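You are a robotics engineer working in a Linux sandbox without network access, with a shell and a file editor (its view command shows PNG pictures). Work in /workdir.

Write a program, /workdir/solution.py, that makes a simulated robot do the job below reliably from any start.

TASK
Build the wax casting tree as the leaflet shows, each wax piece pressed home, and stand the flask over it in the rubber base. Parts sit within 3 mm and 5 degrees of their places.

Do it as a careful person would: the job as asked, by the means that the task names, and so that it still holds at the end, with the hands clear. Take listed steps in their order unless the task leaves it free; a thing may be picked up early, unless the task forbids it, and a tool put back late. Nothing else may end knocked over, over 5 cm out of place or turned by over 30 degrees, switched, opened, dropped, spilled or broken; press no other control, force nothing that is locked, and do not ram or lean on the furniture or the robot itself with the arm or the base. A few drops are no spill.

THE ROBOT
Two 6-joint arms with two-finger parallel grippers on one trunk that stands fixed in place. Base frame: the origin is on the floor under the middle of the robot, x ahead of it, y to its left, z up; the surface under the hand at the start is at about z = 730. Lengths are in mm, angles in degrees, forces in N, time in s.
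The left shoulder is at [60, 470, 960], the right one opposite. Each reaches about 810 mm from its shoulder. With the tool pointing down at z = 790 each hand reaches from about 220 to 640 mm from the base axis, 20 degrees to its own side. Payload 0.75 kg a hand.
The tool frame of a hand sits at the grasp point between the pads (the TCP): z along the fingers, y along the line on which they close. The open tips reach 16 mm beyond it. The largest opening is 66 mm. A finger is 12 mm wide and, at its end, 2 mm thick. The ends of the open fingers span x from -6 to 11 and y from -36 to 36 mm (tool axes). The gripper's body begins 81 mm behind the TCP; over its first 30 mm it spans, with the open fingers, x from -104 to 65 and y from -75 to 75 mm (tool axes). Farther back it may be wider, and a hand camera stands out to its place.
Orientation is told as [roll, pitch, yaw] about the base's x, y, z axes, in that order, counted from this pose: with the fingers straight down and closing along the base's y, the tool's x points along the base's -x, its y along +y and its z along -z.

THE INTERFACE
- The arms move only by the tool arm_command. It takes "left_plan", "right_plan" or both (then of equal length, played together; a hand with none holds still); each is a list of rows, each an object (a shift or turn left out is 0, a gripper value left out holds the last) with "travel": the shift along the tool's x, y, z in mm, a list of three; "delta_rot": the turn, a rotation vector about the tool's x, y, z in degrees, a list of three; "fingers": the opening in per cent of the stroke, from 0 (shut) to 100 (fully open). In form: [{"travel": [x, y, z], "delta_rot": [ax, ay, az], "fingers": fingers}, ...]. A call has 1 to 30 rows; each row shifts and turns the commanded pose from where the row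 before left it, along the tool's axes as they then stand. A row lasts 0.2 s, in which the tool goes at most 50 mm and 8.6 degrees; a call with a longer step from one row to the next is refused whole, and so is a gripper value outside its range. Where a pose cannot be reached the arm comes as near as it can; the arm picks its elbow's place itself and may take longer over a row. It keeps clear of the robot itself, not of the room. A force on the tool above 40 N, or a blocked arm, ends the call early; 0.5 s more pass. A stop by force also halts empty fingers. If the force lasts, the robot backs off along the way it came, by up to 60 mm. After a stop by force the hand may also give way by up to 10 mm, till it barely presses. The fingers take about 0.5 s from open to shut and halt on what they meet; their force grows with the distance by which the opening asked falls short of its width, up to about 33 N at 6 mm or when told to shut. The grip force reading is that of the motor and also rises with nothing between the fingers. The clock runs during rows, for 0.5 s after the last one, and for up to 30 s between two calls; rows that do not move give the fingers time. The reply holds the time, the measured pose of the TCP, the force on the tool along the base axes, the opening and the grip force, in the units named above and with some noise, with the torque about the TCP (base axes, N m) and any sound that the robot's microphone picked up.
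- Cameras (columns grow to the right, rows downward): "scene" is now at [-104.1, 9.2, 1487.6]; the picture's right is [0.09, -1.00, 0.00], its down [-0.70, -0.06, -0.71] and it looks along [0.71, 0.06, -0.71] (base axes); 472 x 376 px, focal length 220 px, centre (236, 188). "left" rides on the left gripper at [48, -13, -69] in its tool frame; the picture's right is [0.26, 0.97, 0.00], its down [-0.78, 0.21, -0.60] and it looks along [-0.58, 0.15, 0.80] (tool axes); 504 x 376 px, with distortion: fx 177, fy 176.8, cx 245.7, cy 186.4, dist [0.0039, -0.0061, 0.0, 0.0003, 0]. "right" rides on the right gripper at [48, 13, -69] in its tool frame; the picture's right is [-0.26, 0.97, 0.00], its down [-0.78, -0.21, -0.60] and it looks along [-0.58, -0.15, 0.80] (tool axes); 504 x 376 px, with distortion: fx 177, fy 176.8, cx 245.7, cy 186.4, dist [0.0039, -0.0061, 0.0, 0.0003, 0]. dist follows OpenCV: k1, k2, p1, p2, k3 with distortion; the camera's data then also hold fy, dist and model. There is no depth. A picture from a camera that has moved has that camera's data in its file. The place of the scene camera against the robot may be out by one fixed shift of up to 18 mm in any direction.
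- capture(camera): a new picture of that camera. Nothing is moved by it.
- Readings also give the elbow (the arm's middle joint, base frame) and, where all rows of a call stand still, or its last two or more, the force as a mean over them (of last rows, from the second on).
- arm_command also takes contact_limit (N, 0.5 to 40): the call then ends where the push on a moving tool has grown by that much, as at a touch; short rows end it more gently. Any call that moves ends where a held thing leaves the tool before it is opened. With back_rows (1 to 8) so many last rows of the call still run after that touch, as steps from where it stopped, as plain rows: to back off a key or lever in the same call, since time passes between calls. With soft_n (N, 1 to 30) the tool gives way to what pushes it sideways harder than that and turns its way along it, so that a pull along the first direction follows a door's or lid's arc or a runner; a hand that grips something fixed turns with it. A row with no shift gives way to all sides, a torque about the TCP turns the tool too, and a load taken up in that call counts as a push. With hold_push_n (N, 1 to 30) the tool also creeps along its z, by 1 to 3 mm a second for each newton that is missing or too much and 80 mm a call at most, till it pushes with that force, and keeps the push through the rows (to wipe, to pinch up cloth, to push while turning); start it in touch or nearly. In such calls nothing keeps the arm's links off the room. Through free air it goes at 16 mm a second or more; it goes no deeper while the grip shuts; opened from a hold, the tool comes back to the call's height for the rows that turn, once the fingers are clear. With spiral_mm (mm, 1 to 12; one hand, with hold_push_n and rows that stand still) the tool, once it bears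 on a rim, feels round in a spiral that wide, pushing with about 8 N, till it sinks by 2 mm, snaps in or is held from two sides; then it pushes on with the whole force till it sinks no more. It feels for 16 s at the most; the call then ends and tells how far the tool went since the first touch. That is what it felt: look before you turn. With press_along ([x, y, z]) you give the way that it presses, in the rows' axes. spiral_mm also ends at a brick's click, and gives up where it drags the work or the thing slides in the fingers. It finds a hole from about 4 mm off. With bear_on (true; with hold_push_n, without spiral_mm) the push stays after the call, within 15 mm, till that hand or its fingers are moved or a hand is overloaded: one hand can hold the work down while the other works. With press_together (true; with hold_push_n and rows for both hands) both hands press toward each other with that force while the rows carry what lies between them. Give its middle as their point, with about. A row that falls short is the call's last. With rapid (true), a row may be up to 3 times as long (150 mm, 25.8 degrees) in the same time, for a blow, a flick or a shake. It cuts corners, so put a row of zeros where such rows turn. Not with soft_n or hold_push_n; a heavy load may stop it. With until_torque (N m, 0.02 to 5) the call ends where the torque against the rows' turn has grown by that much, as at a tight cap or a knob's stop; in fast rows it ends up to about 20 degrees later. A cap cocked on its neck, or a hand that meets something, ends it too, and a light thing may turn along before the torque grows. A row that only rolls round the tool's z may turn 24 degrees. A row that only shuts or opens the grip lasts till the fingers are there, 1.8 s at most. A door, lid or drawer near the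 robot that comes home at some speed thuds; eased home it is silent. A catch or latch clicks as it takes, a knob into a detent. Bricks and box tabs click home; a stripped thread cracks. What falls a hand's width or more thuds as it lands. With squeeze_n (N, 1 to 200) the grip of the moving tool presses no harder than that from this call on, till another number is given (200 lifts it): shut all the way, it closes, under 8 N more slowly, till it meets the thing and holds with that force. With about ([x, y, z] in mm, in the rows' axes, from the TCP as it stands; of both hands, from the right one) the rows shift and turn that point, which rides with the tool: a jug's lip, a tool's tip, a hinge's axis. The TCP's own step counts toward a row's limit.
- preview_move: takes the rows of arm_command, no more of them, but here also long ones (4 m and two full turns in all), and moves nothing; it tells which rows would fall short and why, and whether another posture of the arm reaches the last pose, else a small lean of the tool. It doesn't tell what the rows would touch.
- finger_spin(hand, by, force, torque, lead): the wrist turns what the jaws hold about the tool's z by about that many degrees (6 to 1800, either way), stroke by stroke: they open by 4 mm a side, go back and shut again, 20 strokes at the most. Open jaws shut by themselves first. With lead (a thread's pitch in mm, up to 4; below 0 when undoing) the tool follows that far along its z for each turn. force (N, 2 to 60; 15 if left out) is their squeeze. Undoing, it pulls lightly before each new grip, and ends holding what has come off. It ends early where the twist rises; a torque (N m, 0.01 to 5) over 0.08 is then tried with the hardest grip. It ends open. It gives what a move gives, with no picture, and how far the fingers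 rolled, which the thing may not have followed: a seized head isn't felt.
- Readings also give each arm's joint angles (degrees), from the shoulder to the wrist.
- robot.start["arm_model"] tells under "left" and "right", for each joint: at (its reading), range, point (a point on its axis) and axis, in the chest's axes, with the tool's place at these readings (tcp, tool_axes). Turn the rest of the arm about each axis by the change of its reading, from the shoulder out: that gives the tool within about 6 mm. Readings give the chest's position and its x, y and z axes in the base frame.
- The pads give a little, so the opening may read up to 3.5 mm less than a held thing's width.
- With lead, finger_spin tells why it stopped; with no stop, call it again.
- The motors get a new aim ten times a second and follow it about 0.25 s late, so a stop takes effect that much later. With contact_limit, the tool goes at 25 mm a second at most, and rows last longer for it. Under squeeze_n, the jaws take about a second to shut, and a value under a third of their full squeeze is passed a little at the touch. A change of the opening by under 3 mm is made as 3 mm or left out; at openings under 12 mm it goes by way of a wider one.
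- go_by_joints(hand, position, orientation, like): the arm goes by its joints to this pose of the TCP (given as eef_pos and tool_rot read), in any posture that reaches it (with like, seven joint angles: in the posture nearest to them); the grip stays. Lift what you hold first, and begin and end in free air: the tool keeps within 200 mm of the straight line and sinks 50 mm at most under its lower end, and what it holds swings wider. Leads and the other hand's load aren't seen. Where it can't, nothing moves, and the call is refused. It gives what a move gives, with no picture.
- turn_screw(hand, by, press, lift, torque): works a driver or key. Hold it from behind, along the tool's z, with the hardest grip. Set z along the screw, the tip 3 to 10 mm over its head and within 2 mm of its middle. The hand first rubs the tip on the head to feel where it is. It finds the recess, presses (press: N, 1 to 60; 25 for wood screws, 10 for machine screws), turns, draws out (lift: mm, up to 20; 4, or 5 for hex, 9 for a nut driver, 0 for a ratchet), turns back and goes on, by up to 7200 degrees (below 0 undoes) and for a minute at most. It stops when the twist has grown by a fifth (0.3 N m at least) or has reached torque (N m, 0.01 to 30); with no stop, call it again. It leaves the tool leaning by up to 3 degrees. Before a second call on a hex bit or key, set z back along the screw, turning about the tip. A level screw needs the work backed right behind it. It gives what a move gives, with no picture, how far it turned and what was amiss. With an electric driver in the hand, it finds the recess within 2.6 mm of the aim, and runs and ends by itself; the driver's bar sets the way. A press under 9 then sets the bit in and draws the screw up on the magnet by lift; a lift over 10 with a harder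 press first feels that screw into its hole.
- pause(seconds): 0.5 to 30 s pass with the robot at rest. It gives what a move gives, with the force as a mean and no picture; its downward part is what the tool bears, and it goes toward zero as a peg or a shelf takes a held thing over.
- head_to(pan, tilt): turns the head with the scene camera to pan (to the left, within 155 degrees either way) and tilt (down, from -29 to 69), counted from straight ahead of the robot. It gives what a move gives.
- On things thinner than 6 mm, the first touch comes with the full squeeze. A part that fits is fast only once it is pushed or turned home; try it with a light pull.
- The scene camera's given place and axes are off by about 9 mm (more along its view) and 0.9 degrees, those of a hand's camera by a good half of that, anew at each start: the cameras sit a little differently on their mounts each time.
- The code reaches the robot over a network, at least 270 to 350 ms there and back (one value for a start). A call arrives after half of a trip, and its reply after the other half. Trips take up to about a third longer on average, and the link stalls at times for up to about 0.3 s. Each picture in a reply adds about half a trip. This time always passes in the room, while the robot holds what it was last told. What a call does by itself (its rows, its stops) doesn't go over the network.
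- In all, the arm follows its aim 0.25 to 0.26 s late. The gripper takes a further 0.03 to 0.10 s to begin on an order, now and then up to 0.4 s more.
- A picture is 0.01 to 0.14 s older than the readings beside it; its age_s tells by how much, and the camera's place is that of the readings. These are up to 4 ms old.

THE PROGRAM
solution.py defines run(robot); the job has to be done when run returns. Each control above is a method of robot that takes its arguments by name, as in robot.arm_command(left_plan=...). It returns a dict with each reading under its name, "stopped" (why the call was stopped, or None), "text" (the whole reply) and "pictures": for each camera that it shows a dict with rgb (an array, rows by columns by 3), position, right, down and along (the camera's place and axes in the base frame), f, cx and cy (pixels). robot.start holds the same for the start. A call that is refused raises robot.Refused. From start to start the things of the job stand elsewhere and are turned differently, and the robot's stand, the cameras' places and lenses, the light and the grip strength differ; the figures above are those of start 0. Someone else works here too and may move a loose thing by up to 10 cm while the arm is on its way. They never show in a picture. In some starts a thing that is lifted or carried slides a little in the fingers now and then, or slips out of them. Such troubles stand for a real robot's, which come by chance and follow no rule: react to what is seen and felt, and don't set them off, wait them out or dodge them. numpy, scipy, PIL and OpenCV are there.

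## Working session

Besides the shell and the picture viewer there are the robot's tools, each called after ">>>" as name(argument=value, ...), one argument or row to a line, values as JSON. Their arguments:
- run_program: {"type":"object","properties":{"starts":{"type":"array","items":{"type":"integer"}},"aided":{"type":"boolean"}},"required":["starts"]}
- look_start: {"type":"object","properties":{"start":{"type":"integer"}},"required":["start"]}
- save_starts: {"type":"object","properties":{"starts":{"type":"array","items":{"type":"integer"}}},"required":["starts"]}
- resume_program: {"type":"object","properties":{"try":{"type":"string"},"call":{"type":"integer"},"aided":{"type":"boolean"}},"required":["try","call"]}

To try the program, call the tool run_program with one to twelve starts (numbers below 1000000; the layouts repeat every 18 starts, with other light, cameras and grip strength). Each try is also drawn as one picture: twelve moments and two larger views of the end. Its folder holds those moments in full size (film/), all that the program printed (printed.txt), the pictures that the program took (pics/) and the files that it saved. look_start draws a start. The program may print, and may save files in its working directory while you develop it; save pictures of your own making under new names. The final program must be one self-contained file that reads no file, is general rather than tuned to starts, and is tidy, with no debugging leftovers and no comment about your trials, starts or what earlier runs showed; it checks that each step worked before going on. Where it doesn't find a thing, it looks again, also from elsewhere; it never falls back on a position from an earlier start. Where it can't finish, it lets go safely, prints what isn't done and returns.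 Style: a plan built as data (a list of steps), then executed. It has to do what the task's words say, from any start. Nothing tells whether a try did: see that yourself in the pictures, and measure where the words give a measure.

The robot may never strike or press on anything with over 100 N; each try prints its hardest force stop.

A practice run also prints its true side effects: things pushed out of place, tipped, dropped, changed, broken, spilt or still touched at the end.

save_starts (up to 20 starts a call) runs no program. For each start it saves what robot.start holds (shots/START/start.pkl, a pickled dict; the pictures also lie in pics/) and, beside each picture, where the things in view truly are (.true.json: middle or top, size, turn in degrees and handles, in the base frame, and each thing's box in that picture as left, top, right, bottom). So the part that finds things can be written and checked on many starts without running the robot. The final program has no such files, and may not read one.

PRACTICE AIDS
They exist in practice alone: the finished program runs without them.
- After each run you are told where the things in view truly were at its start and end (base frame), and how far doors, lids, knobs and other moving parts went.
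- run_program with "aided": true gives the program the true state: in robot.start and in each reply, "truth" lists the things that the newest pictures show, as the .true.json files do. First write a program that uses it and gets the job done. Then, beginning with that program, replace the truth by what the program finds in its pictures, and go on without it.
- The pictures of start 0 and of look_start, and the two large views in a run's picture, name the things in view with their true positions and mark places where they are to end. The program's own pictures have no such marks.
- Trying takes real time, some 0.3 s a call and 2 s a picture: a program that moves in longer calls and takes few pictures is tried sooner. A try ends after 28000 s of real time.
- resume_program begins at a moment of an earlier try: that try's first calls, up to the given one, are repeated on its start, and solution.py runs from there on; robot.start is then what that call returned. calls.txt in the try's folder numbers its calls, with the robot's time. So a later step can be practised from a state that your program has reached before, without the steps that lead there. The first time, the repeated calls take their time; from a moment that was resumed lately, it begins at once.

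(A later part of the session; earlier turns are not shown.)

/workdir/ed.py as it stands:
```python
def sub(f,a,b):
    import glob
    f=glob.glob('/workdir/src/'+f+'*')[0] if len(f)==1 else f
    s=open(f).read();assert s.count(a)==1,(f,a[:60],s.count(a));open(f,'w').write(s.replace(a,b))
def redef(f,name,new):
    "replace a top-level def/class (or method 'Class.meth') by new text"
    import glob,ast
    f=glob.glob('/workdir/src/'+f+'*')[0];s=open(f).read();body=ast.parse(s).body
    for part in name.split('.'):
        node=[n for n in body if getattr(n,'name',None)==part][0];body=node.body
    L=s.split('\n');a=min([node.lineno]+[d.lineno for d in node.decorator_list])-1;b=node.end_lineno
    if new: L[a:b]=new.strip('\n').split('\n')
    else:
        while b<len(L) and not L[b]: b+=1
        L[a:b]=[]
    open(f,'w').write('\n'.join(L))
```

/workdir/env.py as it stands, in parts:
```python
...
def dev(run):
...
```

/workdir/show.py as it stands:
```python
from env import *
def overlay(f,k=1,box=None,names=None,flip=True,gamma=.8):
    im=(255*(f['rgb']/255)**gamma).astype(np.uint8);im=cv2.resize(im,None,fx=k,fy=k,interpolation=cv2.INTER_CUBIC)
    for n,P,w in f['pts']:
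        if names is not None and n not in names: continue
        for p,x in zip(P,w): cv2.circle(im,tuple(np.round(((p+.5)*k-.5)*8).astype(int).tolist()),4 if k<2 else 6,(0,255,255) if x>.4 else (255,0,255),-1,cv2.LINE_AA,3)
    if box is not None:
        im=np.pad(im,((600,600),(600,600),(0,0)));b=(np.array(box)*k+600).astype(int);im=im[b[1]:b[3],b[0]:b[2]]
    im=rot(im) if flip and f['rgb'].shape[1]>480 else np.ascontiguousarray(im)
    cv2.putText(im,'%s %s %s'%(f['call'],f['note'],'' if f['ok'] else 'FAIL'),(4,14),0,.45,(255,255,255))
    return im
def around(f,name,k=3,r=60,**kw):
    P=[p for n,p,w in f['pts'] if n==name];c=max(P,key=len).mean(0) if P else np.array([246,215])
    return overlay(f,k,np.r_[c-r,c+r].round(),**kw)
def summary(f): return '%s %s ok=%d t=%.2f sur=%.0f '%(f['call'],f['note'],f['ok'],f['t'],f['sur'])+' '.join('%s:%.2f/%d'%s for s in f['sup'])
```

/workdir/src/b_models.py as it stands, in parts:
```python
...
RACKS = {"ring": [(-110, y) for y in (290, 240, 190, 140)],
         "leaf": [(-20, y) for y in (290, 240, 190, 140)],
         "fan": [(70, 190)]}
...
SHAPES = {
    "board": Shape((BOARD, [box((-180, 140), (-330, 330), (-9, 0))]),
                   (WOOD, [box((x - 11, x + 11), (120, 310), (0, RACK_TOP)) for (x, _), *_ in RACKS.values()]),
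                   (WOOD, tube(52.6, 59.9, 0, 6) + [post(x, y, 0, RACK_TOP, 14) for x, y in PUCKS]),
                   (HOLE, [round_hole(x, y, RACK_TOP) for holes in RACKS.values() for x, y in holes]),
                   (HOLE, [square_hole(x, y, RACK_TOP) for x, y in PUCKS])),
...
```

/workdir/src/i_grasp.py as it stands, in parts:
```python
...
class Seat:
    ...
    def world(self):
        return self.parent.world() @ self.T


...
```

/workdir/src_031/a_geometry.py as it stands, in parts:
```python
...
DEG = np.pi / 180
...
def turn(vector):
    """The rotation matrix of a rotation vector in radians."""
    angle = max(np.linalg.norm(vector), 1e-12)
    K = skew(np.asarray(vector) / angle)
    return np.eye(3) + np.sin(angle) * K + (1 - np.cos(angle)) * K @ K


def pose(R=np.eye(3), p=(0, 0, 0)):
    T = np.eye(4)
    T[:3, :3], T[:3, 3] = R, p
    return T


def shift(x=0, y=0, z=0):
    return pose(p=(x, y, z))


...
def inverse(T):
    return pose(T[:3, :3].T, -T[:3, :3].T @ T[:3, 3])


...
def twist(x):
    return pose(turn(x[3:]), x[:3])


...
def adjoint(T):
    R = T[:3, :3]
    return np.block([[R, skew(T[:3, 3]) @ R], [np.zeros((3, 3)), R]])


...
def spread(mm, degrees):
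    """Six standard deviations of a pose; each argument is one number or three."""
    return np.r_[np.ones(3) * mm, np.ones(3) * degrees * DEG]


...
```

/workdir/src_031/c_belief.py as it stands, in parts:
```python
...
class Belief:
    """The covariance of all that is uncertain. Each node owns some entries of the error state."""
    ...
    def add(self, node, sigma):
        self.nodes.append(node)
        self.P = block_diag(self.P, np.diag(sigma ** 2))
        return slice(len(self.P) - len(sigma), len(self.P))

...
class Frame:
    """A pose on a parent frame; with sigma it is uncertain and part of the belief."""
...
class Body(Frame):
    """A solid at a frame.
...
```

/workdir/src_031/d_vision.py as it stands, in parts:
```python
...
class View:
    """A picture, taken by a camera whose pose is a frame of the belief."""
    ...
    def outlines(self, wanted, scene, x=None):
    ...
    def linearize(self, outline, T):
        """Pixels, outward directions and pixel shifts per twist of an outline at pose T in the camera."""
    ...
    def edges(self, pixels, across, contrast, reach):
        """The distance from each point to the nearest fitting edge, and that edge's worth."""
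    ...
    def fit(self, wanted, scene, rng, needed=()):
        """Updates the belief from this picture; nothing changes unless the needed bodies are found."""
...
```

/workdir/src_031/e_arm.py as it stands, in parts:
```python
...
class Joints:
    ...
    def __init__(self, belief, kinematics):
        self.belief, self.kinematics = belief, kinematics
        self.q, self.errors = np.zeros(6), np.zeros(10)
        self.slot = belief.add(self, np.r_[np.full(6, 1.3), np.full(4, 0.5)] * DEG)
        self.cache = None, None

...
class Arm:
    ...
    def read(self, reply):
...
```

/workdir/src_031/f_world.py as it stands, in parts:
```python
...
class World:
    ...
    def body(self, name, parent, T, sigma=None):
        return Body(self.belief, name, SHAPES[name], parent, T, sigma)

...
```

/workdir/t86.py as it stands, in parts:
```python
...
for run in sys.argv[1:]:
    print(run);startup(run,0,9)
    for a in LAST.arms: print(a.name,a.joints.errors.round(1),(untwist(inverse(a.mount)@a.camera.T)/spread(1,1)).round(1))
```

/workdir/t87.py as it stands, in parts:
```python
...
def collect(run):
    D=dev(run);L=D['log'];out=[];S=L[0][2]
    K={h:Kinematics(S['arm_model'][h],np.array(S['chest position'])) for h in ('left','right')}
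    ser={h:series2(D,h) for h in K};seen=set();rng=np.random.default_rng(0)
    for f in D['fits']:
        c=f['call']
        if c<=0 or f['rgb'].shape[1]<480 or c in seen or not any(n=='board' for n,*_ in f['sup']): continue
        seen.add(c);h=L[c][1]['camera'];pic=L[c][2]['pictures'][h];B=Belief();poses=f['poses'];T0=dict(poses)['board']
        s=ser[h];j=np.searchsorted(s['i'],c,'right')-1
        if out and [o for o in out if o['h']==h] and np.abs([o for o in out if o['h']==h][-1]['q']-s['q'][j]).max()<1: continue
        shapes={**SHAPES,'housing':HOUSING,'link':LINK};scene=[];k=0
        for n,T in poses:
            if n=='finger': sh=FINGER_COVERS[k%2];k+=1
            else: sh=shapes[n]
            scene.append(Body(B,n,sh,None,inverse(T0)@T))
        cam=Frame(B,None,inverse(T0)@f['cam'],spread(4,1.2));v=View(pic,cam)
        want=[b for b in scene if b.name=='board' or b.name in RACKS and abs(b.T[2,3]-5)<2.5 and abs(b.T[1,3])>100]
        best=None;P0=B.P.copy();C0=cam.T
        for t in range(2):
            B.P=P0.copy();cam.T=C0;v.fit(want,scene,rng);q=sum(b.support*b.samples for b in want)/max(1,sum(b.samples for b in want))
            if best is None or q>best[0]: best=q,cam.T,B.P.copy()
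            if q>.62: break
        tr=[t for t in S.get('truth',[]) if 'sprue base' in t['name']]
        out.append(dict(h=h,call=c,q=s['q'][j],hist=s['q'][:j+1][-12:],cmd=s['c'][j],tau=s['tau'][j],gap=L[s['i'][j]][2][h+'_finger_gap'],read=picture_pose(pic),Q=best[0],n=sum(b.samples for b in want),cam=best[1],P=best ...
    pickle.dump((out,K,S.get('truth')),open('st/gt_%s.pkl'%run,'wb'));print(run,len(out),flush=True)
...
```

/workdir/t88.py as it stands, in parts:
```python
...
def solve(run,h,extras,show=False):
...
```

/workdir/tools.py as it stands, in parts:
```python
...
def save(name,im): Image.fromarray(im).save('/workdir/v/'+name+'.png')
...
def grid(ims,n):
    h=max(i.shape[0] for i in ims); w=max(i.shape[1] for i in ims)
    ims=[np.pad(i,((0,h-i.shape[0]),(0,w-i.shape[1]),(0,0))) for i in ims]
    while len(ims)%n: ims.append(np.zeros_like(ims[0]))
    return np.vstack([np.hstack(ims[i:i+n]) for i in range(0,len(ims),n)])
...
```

```bash
cd /workdir && export OMP_NUM_THREADS=1 OPENBLAS_NUM_THREADS=1; python3 - <<'E'
from ed import *
sub('e','np.r_[np.full(6, 1.3), np.full(4, 0.5)] * DEG','np.array([1.3, 0.7, 0.8, 3, 2, 3, 0.4, 0.4, 0.4, 0.3]) * DEG')
E
sed -i 's/startup(run,0,9)/startup(run,0,16)/' t86.py
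python3 t86.py 034_start45 > o1.txt & python3 t86.py 029_start33 > o2.txt; wait; cat o1.txt o2.txt
```

```text
034_start45
l q [46. 18. 86. 11. 70. 40.] Q [0.7  0.71 0.7  0.7  0.71 0.7  0.7  0.71] -> 0.71 err [ 3.8 -3.8 -1.1 -0.5 -2.   0.4] sd [13.7 13.6 11.6  2.7  2.6  3.4] chi 1
l q [35. 31. 67.  7. 70.  1.] Q [0.82 0.81 0.82 0.81 0.81 0.82 0.82 0.83] -> 0.81 err [ 0.4  0.1 -1.2 -0.2 -0.   0.1] sd [2.1 1.2 1.3 0.2 0.2 0.2] chi 3
r q [ 32.  -3. 116.  25.  43.  29.] Q [0.69 0.68 0.68 0.69 0.69 0.69 0.71 0.69] -> 0.69 err [ 8.1  3.9  3.5 -0.2 -1.2  0.6] sd [10.2  9.2  8.8  2.2  2.5  3.8] chi 3
r q [ 15.  -3. 119.  10.  67.  -0.] Q [0.37 0.37 0.36 0.55 0.54 0.54 0.52 0.56] -> 0.39 err [-5.4 -7.6  9.3 -0.4 -0.1 -0.4] sd [1.1 1.5 1.2 0.4 0.5 0.2] chi 199
r q [ 63.  19. 118. -15.  16.  31.] Q [0.25 0.25 0.26 0.78 0.77 0.77 0.77 0.78] -> 0.57 err [15.6 -0.7 -7.8 -0.7  2.4 -0.2] sd [1.5 1.7 1.8 0.2 0.3 0.2] chi 196
r q [ 37.  22. 113.  45.  34. -79.] Q [0.74 0.75 0.74 0.75 0.77 0.76 0.77 0.77] -> 0.75 err [ 2.7  1.9  1.1  0.4  0.1 -0.5] sd [0.7 0.8 0.7 0.2 0.3 0.2] chi 33
r q [ 49.   0. 109.  25.  61. -41.] Q [0.72 0.72 0.72 0.73 0.72 0.73 0.71 0.71] -> 0.71 err [-3.   4.2 -1.9 -0.  -0.   0.5] sd [0.7 0.7 0.6 0.2 0.2 0.2] chi 84
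r q [ 66.  20. 115. -11.  16.  25.] Q [0.76 0.76 0.76 0.76 0.76 0.76 0.77 0.77] -> 0.74 err [ 3.6  0.3  0.4 -0.1 -0.  -0.4] sd [0.7 0.7 0.7 0.2 0.2 0.2] chi 35
r q [ 41.  29. 102.  48.  58. -98.] Q [0.55 0.57 0.54 0.61 0.61 0.61 0.61 0.62] -> 0.56 err [ 1.6 -0.2  1.4  0.6 -0.7 -0.7] sd [0.7 0.7 0.6 0.2 0.2 0.2] chi 45
r q [ 57.  23.  78.  28.  67. -37.] Q [0.75 0.75 0.75 0.74 0.75 0.76 0.74 0.75] -> 0.74 err [-1.7 -1.8 -0.3 -0.4 -0.2  0. ] sd [0.7 0.7 0.6 0.2 0.2 0.2] chi 22
r q [ 39.  31.  64.   8.  81. -21.] Q [0.69 0.69 0.69 0.69 0.7  0.7  0.69 0.71] -> 0.70 err [ 2.6 -1.1 -1.7 -0.1 -0.7 -0.4] sd [0.6 0.6 0.6 0.1 0.2 0.1] chi 53
r q [47. 43. 46.  7. 67. -2.] Q [0.71 0.71 0.71 0.72 0.74 0.72 0.73 0.72] -> 0.71 err [ 0.1  0.1  0.9  0.  -0.2 -0.4] sd [0.6 0.7 0.6 0.1 0.1 0.1] chi 14
r q [ 27. -10. 124.   2.  70.   3.] Q [0.62 0.62 0.62 0.62 0.61 0.61 0.61 0.6 ] -> 0.59 err [-5.   2.9  5.   0.9  1.2  0.8] sd [0.6 0.7 0.6 0.2 0.2 0.2] chi 211
r q [13. 21. 88. 23. 52. 26.] Q [0.26 0.26 0.26 0.31 0.31 0.31 0.31 0.31] -> 0.28 err [-0.9 -3.5 -0.3 -0.3  0.1 -0.5] sd [0.7 0.6 0.6 0.2 0.2 0.2] chi 45
l q [52. 13. 96.  5. 61. 41.] Q [0.75 0.75 0.75 0.75 0.75 0.75 0.75 0.75] -> 0.74 err [ 0.8 -0.6  1.8 -0.2 -0.1 -0.1] sd [0.9 0.8 0.7 0.2 0.2 0.2] chi 10
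r q [ 60.  16. 122. -13.  18.  23.] Q [0.81 0.81 0.81 0.82 0.82 0.82 0.82 0.81] -> 0.81 err [ 0.9  0.5 -0.8 -0.3  0.1 -0.2] sd [0.6 0.6 0.6 0.2 0.2 0.2] chi 12
left [-0.5  0.3  1.5  0.9 -3.7 -2.6 -0.6  0.3 -0.  -0. ] [-1.2 -0.9  4.2 -1.1 -0.4  0.6]
right [ 1.8  1.8 -1.1 -4.  -1.8  4.2 -0.8 -0.2 -0.  -0.4] [-5.2  1.6  7.4  0.1 -0.3 -0.1]
029_start33
l q [47. 29. 69. 10. 75. 45.] Q [0.8  0.82 0.81 0.82 0.82 0.81 0.82 0.82] -> 0.81 err [ 9.5  9.4  4.4  1.1  0.7 -0.6] sd [13.5 14.5 12.2  2.8  2.7  3.3] chi 1
l q [44. 47. 36. -6. 89. 11.] Q [0.8  0.8  0.79 0.8  0.8  0.82 0.8  0.8 ] -> 0.81 err [-0.4  0.8 -0.3 -0.2  0.1 -0. ] sd [1.8 1.3 1.  0.3 0.3 0.2] chi 1
r q [ 25.  -2. 116.  23.  52.  14.] Q [0.67 0.68 0.68 0.69 0.68 0.68 0.69 0.68] -> 0.69 err [ 0.1 -0.2  2.6  2.5 -0.5 -4.7] sd [10.3  8.7  8.4  2.3  2.3  3.8] chi 5
r q [ 33. -10. 132.  34.  42. -21.] Q [0.46 0.45 0.45 0.47 0.46 0.46 0.46 0.45] -> 0.45 err [0.6 0.2 0.5 0.  0.1 0.1] sd [1.2 0.9 0.9 0.3 0.2 0.2] chi 1
r q [ 33.  41.  79. -21.  30.  41.] Q [0.83 0.83 0.83 0.83 0.8  0.83 0.83 0.83] -> 0.83 err [-0.9 -5.8 -2.2  1.7 -0.2 -0. ] sd [2.2 2.5 1.1 0.3 0.4 0.3] chi 43
r q [  15.   47.   66.   34.   74. -111.] Q [0.71 0.71 0.72 0.71 0.71 0.71 0.7  0.53] -> 0.71 err [-1.1  6.4 -4.   0.1 -0.2 -0.4] sd [1.  1.  1.  0.3 0.3 0.3] chi 67
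r q [36. 30. 69.  4. 62. 26.] Q [0.09 0.09 0.09 0.74 0.73 0.75 0.72 0.74] -> 0.72 err [-0.2  4.4 -2.  -0.9 -0.6  0.3] sd [0.7 0.8 0.7 0.2 0.2 0.2] chi 109
r q [ 36.  28. 101. -34.  26.  66.] Q [0.43 0.42 0.43 0.67 0.68 0.67 0.67 0.65] -> 0.04 err [ 2.   1.6  4.4 -1.2 -0.   0.3] sd [0.7 0.6 0.7 0.2 0.2 0.2] chi 82
r q [ 16.  32.  94.  40.  36. -75.] Q [0.69 0.7  0.71 0.68 0.67 0.69 0.69 0.69] -> 0.67 err [-0.4  2.6  1.1 -0.1 -0.2 -0.5] sd [0.7 0.7 0.7 0.2 0.2 0.2] chi 33
r q [ 23.  14. 129. -59.  12.  84.] Q [0.61 0.62 0.61 0.62 0.62 0.66 0.6  0.6 ] -> 0.57 err [ 9.1  2.3  0.2  1.2 -3.1 -0.8] sd [0.7 0.7 0.9 0.2 0.2 0.2] chi 407
r q [  -6.   19.  123.   63.   36. -112.] Q [0.47 0.47 0.45 0.56 0.57 0.56 0.59 0.58] -> 0.53 err [ 2.2 -2.5  5.4 -0.5  0.3 -0.9] sd [0.9 0.7 0.6 0.2 0.2 0.2] chi 122
r q [ 59.   6. 106. -11.  47.  34.] Q [0.56 0.56 0.56 0.56 0.56 0.56 0.57 0.56] -> 0.56 err [-0.7  1.3  0.2 -0.6  0.1  0.1] sd [0.8 0.7 0.6 0.2 0.2 0.2] chi 22
r q [ 60.  12. 110. -17.  40.  48.] Q [0.59 0.59 0.59 0.58 0.58 0.59 0.58 0.58] -> 0.59 err [-1.  -0.4  0.3 -0.3  0.3  0.1] sd [0.5 0.5 0.4 0.1 0.1 0.1] chi 15
r q [ 60.  14. 111. -18.  37.  50.] Q [0.57 0.57 0.57 0.57 0.56 0.56 0.56 0.57] -> 0.57 err [-0.4 -0.4  0.2 -0.1  0.2  0. ] sd [0.4 0.4 0.3 0.1 0.1 0.1] chi 7
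left [ 0.6  0.5 -0.2  0.7  0.4  0.6 -0.2 -0.  -0.3  0. ] [-0.3 -1.2 -0.1 -0.3 -0.2 -0.6]
right [ 0.  -0.2  0.1 -1.4  3.2 -2.3  0.8  0.2  1.4  0.4] [ 1.3  0.9 -6.5 -0.6 -0.4 -0. ]
```

```bash
cd /workdir && export OMP_NUM_THREADS=1 OPENBLAS_NUM_THREADS=1; cat > t90.py <<'E'
from t88 import *
import t88
D=dev('034_start45');m=D['log'][0][2]['arm_model']['right']
for k in m: print(k,np.round(m[k],2).tolist())
_d=t88.design
def design(o,K,extras):
    A=_d(o,K,());q=o['q']
    cols=[A]
    for i,k in extras:
        M=np.eye(4)
        for p,a,an in list(zip(K.points,K.axes,q*DEG))[:i]: R=turn(a*an);M=M@pose(R,p-R@p)
        cols.append((adjoint(M@shift(*K.points[min(i,5)]))*spread(15,3))[:,k:k+1])
    return np.hstack(cols)
t88.design=design
for run,h in (('034_start45','right'),('034_start43','right'),('032_start40','right'),('034_start47','right')):
    res=[]
    for i in range(6):
        for k in range(6):
            O,r,x,chi=solve(run,h,[(i,k)],True);res.append((round(np.minimum(chi,100).mean(),1),i,k,round(x[-1]*(15 if k<3 else 3),1)))
    print(run,round(np.minimum(solve(run,h,[],True)[3],100).mean(),1),[tuple(map(float,r)) for r in sorted(res)[:5]])
E
python3 t90.py
```

```text
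at [51.58, 15.01, 0.0, 77.48, 0.15, 88.27, 51.4]
range [[-175.0, 175.0], [-104.0, 70.0], [0.0, 0.0], [2.0, 178.0], [-175.0, 175.0], [-105.0, 126.0], [-175.0, 175.0]]
point [[60.0, -470.0, -48.1], [60.0, -470.0, 0.0], [60.0, -470.0, 0.0], [144.0, -364.1, 274.3], [268.2, -207.5, 265.6], [330.3, -129.2, 261.3], [329.2, -130.2, 156.5]]
axis [[0.0, 0.0, 1.0], [-0.78, 0.62, 0.0], [0.0, 0.0, 0.0], [-0.78, 0.62, 0.0], [0.62, 0.78, -0.04], [-0.78, 0.62, 0.0], [-0.01, -0.01, -1.0]]Traceback (most recent call last):
  File "/workdir/t90.py", line 4, in <module>
    for k in m: print(k,np.round(m[k],2).tolist())
                        ~~~~~~~~^^^^^^^^
    return _wrapfunc(a, 'round', decimals=decimals, out=out)
    return _wrapit(obj, method, *args, **kwds)
    result = getattr(arr, method)(*args, **kwds)
numpy._core._exceptions._UFuncOutputCastingError: Cannot cast ufunc 'multiply' output from dtype('float64') to dtype('bool') with casting rule 'same_kind'
```

```bash
cd /workdir && export OMP_NUM_THREADS=1 OPENBLAS_NUM_THREADS=1; sed -i '/^for k in m/d' t90.py; python3 t90.py
```

```text
034_start45 31.4 [(28.2, 0.0, 4.0, 1.2), (29.9, 2.0, 3.0, 0.2), (30.1, 4.0, 3.0, -0.4), (30.2, 0.0, 3.0, 1.1), (30.3, 1.0, 1.0, 2.2)]
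034_start43 27.5 [(22.9, 0.0, 3.0, 1.1), (24.2, 0.0, 4.0, 1.0), (26.0, 2.0, 5.0, 0.6), (26.5, 1.0, 3.0, 0.7), (26.5, 3.0, 3.0, -0.6)]
032_start40 3.3 [(2.9, 0.0, 3.0, -0.5), (3.1, 5.0, 0.0, 1.5), (3.1, 5.0, 4.0, -0.9), (3.2, 4.0, 1.0, 0.9), (3.2, 5.0, 1.0, 0.9)]
034_start47 4.1 [(3.9, 0.0, 2.0, -4.5), (3.9, 0.0, 4.0, -0.3), (3.9, 1.0, 2.0, -4.5), (4.0, 3.0, 0.0, 1.4), (4.0, 3.0, 4.0, -0.4)]
```

```bash
cd /workdir && export OMP_NUM_THREADS=1 OPENBLAS_NUM_THREADS=1; python3 - <<'E'
s=open('t87.py').read()
s=s.replace("""        for t in range(2):
            B.P=P0.copy();cam.T=C0;v.fit(want,scene,rng);q=""","""        if h=='left' or sum(len(o.points) for o in v.outlines(want,scene))<330: continue
        for t in range(4):
            B.P=P0.copy()*(1+3*t);cam.T=C0;v.fit(want,scene,rng)
            for _ in range(2): B.P=P0.copy();v.fit(want,scene,rng)
            q=""").replace("if q>.62: break","if q>.7: break").replace("gt_%s","gt2_%s").replace("        seen.add(c);","        if len(out)>44: break\n        seen.add(c);")
s=s.replace("""        if out and [o""","""        if 0 and [o""").replace("cam=best[1],","cam=best[1],pic=pic,")
open('t87b.py','w').write(s)
E
python3 t87b.py 034_start45 > o1.txt 2>&1 & python3 t87b.py 029_start33 034_start43 > o2.txt 2>&1; wait; cat o1.txt o2.txt; sed -i 's/gt_%s/gt2_%s/' t88.py;  cat > t89.py <<'E'
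from t88 import *
for run in ('034_start45','029_start33','034_start43'):
    h='right';z=solve(run,h,(),True)
    if not z: continue
    O,r,x,chi=z
    print(run,h,len(O),'joints',(x[:6]*1.5).round(1),'flex',(x[6:10]*.7).round(1),'mount',(x[10:16]*[3,3,8,.5,.5,.5]).round(1),'board',x[16:].round(1),'chi',np.percentile(chi,[50,90]).round(0))
    for ex in [('lash',),('gain',),('sin',),('sin','sin2'),('tau',),('sign',),('geo',)]: print('  ',ex,np.round(solve(run,h,ex),1),end='')
    print()
    for o,e,c in list(zip(O,r,chi))[:16]: print(o['call'],o['q'].round(0),'Q%.2f'%o['Q'],e.round(1),'%.0f'%c,np.sqrt(np.diag(o['P']))[:3].round(1))
E
python3 t89.py
```

```text
034_start45 45
029_start33 7
034_start43 16
034_start45 right 40 joints [ 2.1 -0.1  0.1 -4.2 -1.9  3.9] flex [ 0.  -0.5  0.1  0.4] mount [-5.3  2.4  7.2 -0.1 -0.1  0.6] board [-2.1  2.1 -0.6  4.8  6.1 -1.2] chi [ 17. 148.]
   ('lash',) [ 40.   17.7 155.2   5.    0.9]   ('gain',) [ 40.   17.4 149.9   5.    0.9]   ('sin',) [ 40.   15.1 153.4   4.8   0.9]   ('sin', 'sin2') [ 40.   14.4 145.1   4.6   0.9]   ('tau',) [ 40.   17.4 149.1   5.    0.9]   ('sign',) [ 40.   17.7 147.1   5.    0.9]   ('geo',) [ 40.   11.8 103.4   4.2   0.8]
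11 [ 32.  -3. 116.  25.  43.  29.] Q0.70 [ 4.9 10.8  4.3  2.2 -1.2  0.5] 186 [0.8 0.8 0.5]
20 [ 63.  19. 118. -15.  16.  31.] Q0.77 [ 4.   0.1 -0.7  0.3 -0.3 -0.1] 45 [0.6 0.5 0.5]
22 [ 37.  22. 113.  46.  34. -79.] Q0.75 [-0.5  0.4  0.  -0.1  0.1  0.1] 2 [0.4 0.4 0.3]
24 [ 49.   0. 109.  25.  61. -41.] Q0.70 [-6.8 10.5 -2.7  0.6  1.   1.6] 168 [0.8 1.2 0.5]
26 [ 66.  20. 115. -11.  16.  26.] Q0.73 [ 4.9  0.9 -0.2  0.3 -0.4 -0. ] 68 [0.5 0.4 0.4]
31 [ 57.  23.  78.  28.  67. -37.] Q0.74 [-1.6 -1.3 -1.6 -0.5  0.1 -0.1] 15 [0.7 0.9 0.6]
33 [ 39.  31.  64.   8.  81. -21.] Q0.65 [ 0.8 -1.5 -1.6  0.  -0.4 -0.4] 30 [0.8 0.7 0.4]
35 [47. 43. 47.  7. 67. -2.] Q0.73 [-0.3  0.2  0.2  0.  -0.2 -0.3] 15 [0.6 0.8 0.4]
43 [ 60.  16. 122. -13.  18.  23.] Q0.80 [ 2.6  0.6 -0.8  0.2 -0.  -0. ] 23 [0.6 0.4 0.3]
45 [ 34.  17. 122.  52.  32. -92.] Q0.72 [ 0.5  0.3  0.1 -0.1 -0.1 -0.1] 3 [0.3 0.4 0.3]
52 [ 64.  19. 118. -29.  17.  52.] Q0.74 [ 3.7  0.7 -1.4  0.5 -0.3 -0.1] 51 [0.6 0.5 0.5]
54 [ 38.  22. 109.  36.  42. -73.] Q0.70 [ 1.1  0.  -0.5 -0.  -0.2 -0.3] 7 [0.5 0.4 0.3]
62 [  -8.    9.  140.   52.   54. -122.] Q0.66 [-1.3 -0.3  0.1  0.   0.3  0.4] 8 [0.6 0.5 0.4]
72 [  -4.    4.  144.   50.   48. -117.] Q0.59 [-4.2 -2.   7.5 -0.1  0.8  0.9] 246 [0.6 0.5 0.3]
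79 [ 36.  24. 107.  42.  47. -92.] Q0.74 [-1.1  0.6 -0.3 -0.   0.3  0.3] 13 [0.4 0.4 0.3]
81 [ 53.   1. 109.   5.  53. -17.] Q0.70 [-7.7  4.6 -0.5  0.4  1.1  1.1] 114 [0.9 1.  0.5]
034_start43 right 12 joints [-1.2 -0.2 -1.2  4.5  1.4 -1.1] flex [0.2 0.4 0.5 0.6] mount [ 3.7  3.7 -4.9 -0.2  0.5  0.1] board [ 0.2 -1.4 -0.6  1.9  1.3 -0.1] chi [  7. 172.]
   ('lash',) [ 12.    6.5 164.4   3.7   1.2]   ('gain',) [ 12.    4.7 161.3   3.7   1.2]   ('sin',) [ 12.    4.2 157.8   3.6   1.2]   ('sin', 'sin2') [ 12.    5.7 144.2   3.5   1.1]   ('tau',) [ 12.    7.2 173.6   3.7   1.2]   ('sign',) [ 12.    6.9 170.7   3.7   1.2]   ('geo',) [ 12.    4.4 141.2   3.4   1.2]
11 [34. 24. 84. 23. 48. -0.] Q0.67 [-1.6 -0.7 -0.3  0.   0.1 -0.1] 7 [0.8 0.7 0.5]
20 [ 60.  41.  80. -21.  30.  26.] Q0.71 [-0.1  1.3 -0.2  0.2  0.3 -0.1] 13 [0.5 0.4 0.3]
22 [ 41.  44.  76.  35.  46. -74.] Q0.66 [ 0.4 -0.4  0.  -0.  -0.  -0.2] 2 [0.4 0.4 0.3]
46 [41. 53. 57.  2. 35. -8.] Q0.58 [-2.3 -5.3  2.4 -0.7  0.7  1.1] 172 [0.4 0.5 0.3]
49 [41. 54. 58.  1. 33. -7.] Q0.59 [-1.  -3.9  1.4 -0.5  0.4  0.8] 99 [0.3 0.4 0.2]
65 [ 44.  50.  54. -15.  42.  18.] Q0.61 [-7.7  3.5  3.8  2.3  0.6  2.5] 592 [0.5 0.7 0.5]
211 [ 42.  50.  55.  31.  76. -95.] Q0.70 [-0.4 -0.1 -1.2 -0.3  0.1  0.1] 6 [0.6 0.6 0.6]
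228 [ 45.  50.  52. -16.  44.  21.] Q0.66 [ 0.3  0.8 -0.   0.  -0.1 -0.1] 3 [0.5 0.5 0.4]
231 [ 45.  51.  54. -16.  40.  21.] Q0.63 [ 0.7  0.2 -0.2 -0.  -0.1 -0.1] 2 [0.4 0.5 0.4]
240 [ 45.  52.  55. -17.  39.  22.] Q0.63 [-3.1  1.7  1.6  1.4  0.2  1.2] 172 [0.4 0.5 0.4]
247 [ 45.  50.  53. -16.  42.  21.] Q0.64 [ 0.1  1.   0.4  0.2 -0.  -0. ] 3 [0.5 0.6 0.4]
400 [  54.   57.   74. -142.   18.  153.] Q0.61 [ 0.4 -0.4 -0.9 -0.3  0.1 -0.2] 8 [0.4 0.3 0.3]
```

```bash
cd /workdir && export OMP_NUM_THREADS=1 OPENBLAS_NUM_THREADS=1; cat > t91.py <<'E'
from t88 import *
from show import overlay
O,r,x,chi=solve('034_start45','right',(),True);ims=[]
for o,e in zip(O,r):
    if o['call'] not in (11,24): continue
    for T in (o['cam'],o['cam']@twist(-e*spread(1,1))):
        B=Belief();v=View(o['pic'],Frame(B,None,T));want=[Body(B,'board',SHAPES['board'],None,np.eye(4)),Body(B,'base',SHAPES['base'],None,np.eye(4))]+[Body(B,n,SHAPES[n],None,shift(x,y,5)) for n in RACKS for x,y in RACKS[n]]
        pts=[]
        for u in v.outlines(want,want+[Body(B,n,SHAPES[n],None,np.eye(4)) for n in ('table','leaflet')]):
            P,m,_=v.linearize(u,inverse(T)@u.body.world());ee,w=v.edges(P,m,u.contrast,1.5);pts.append((u.body.name,P,(w*(np.abs(ee)<1))))
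        ims.append(overlay(dict(call=o['call'],rgb=v.rgb,ok=True,pts=pts,note=''),2,[0,0,400,260]))
save('a',grid(ims,2))
E
python3 t91.py
```

```text
(no output)
```

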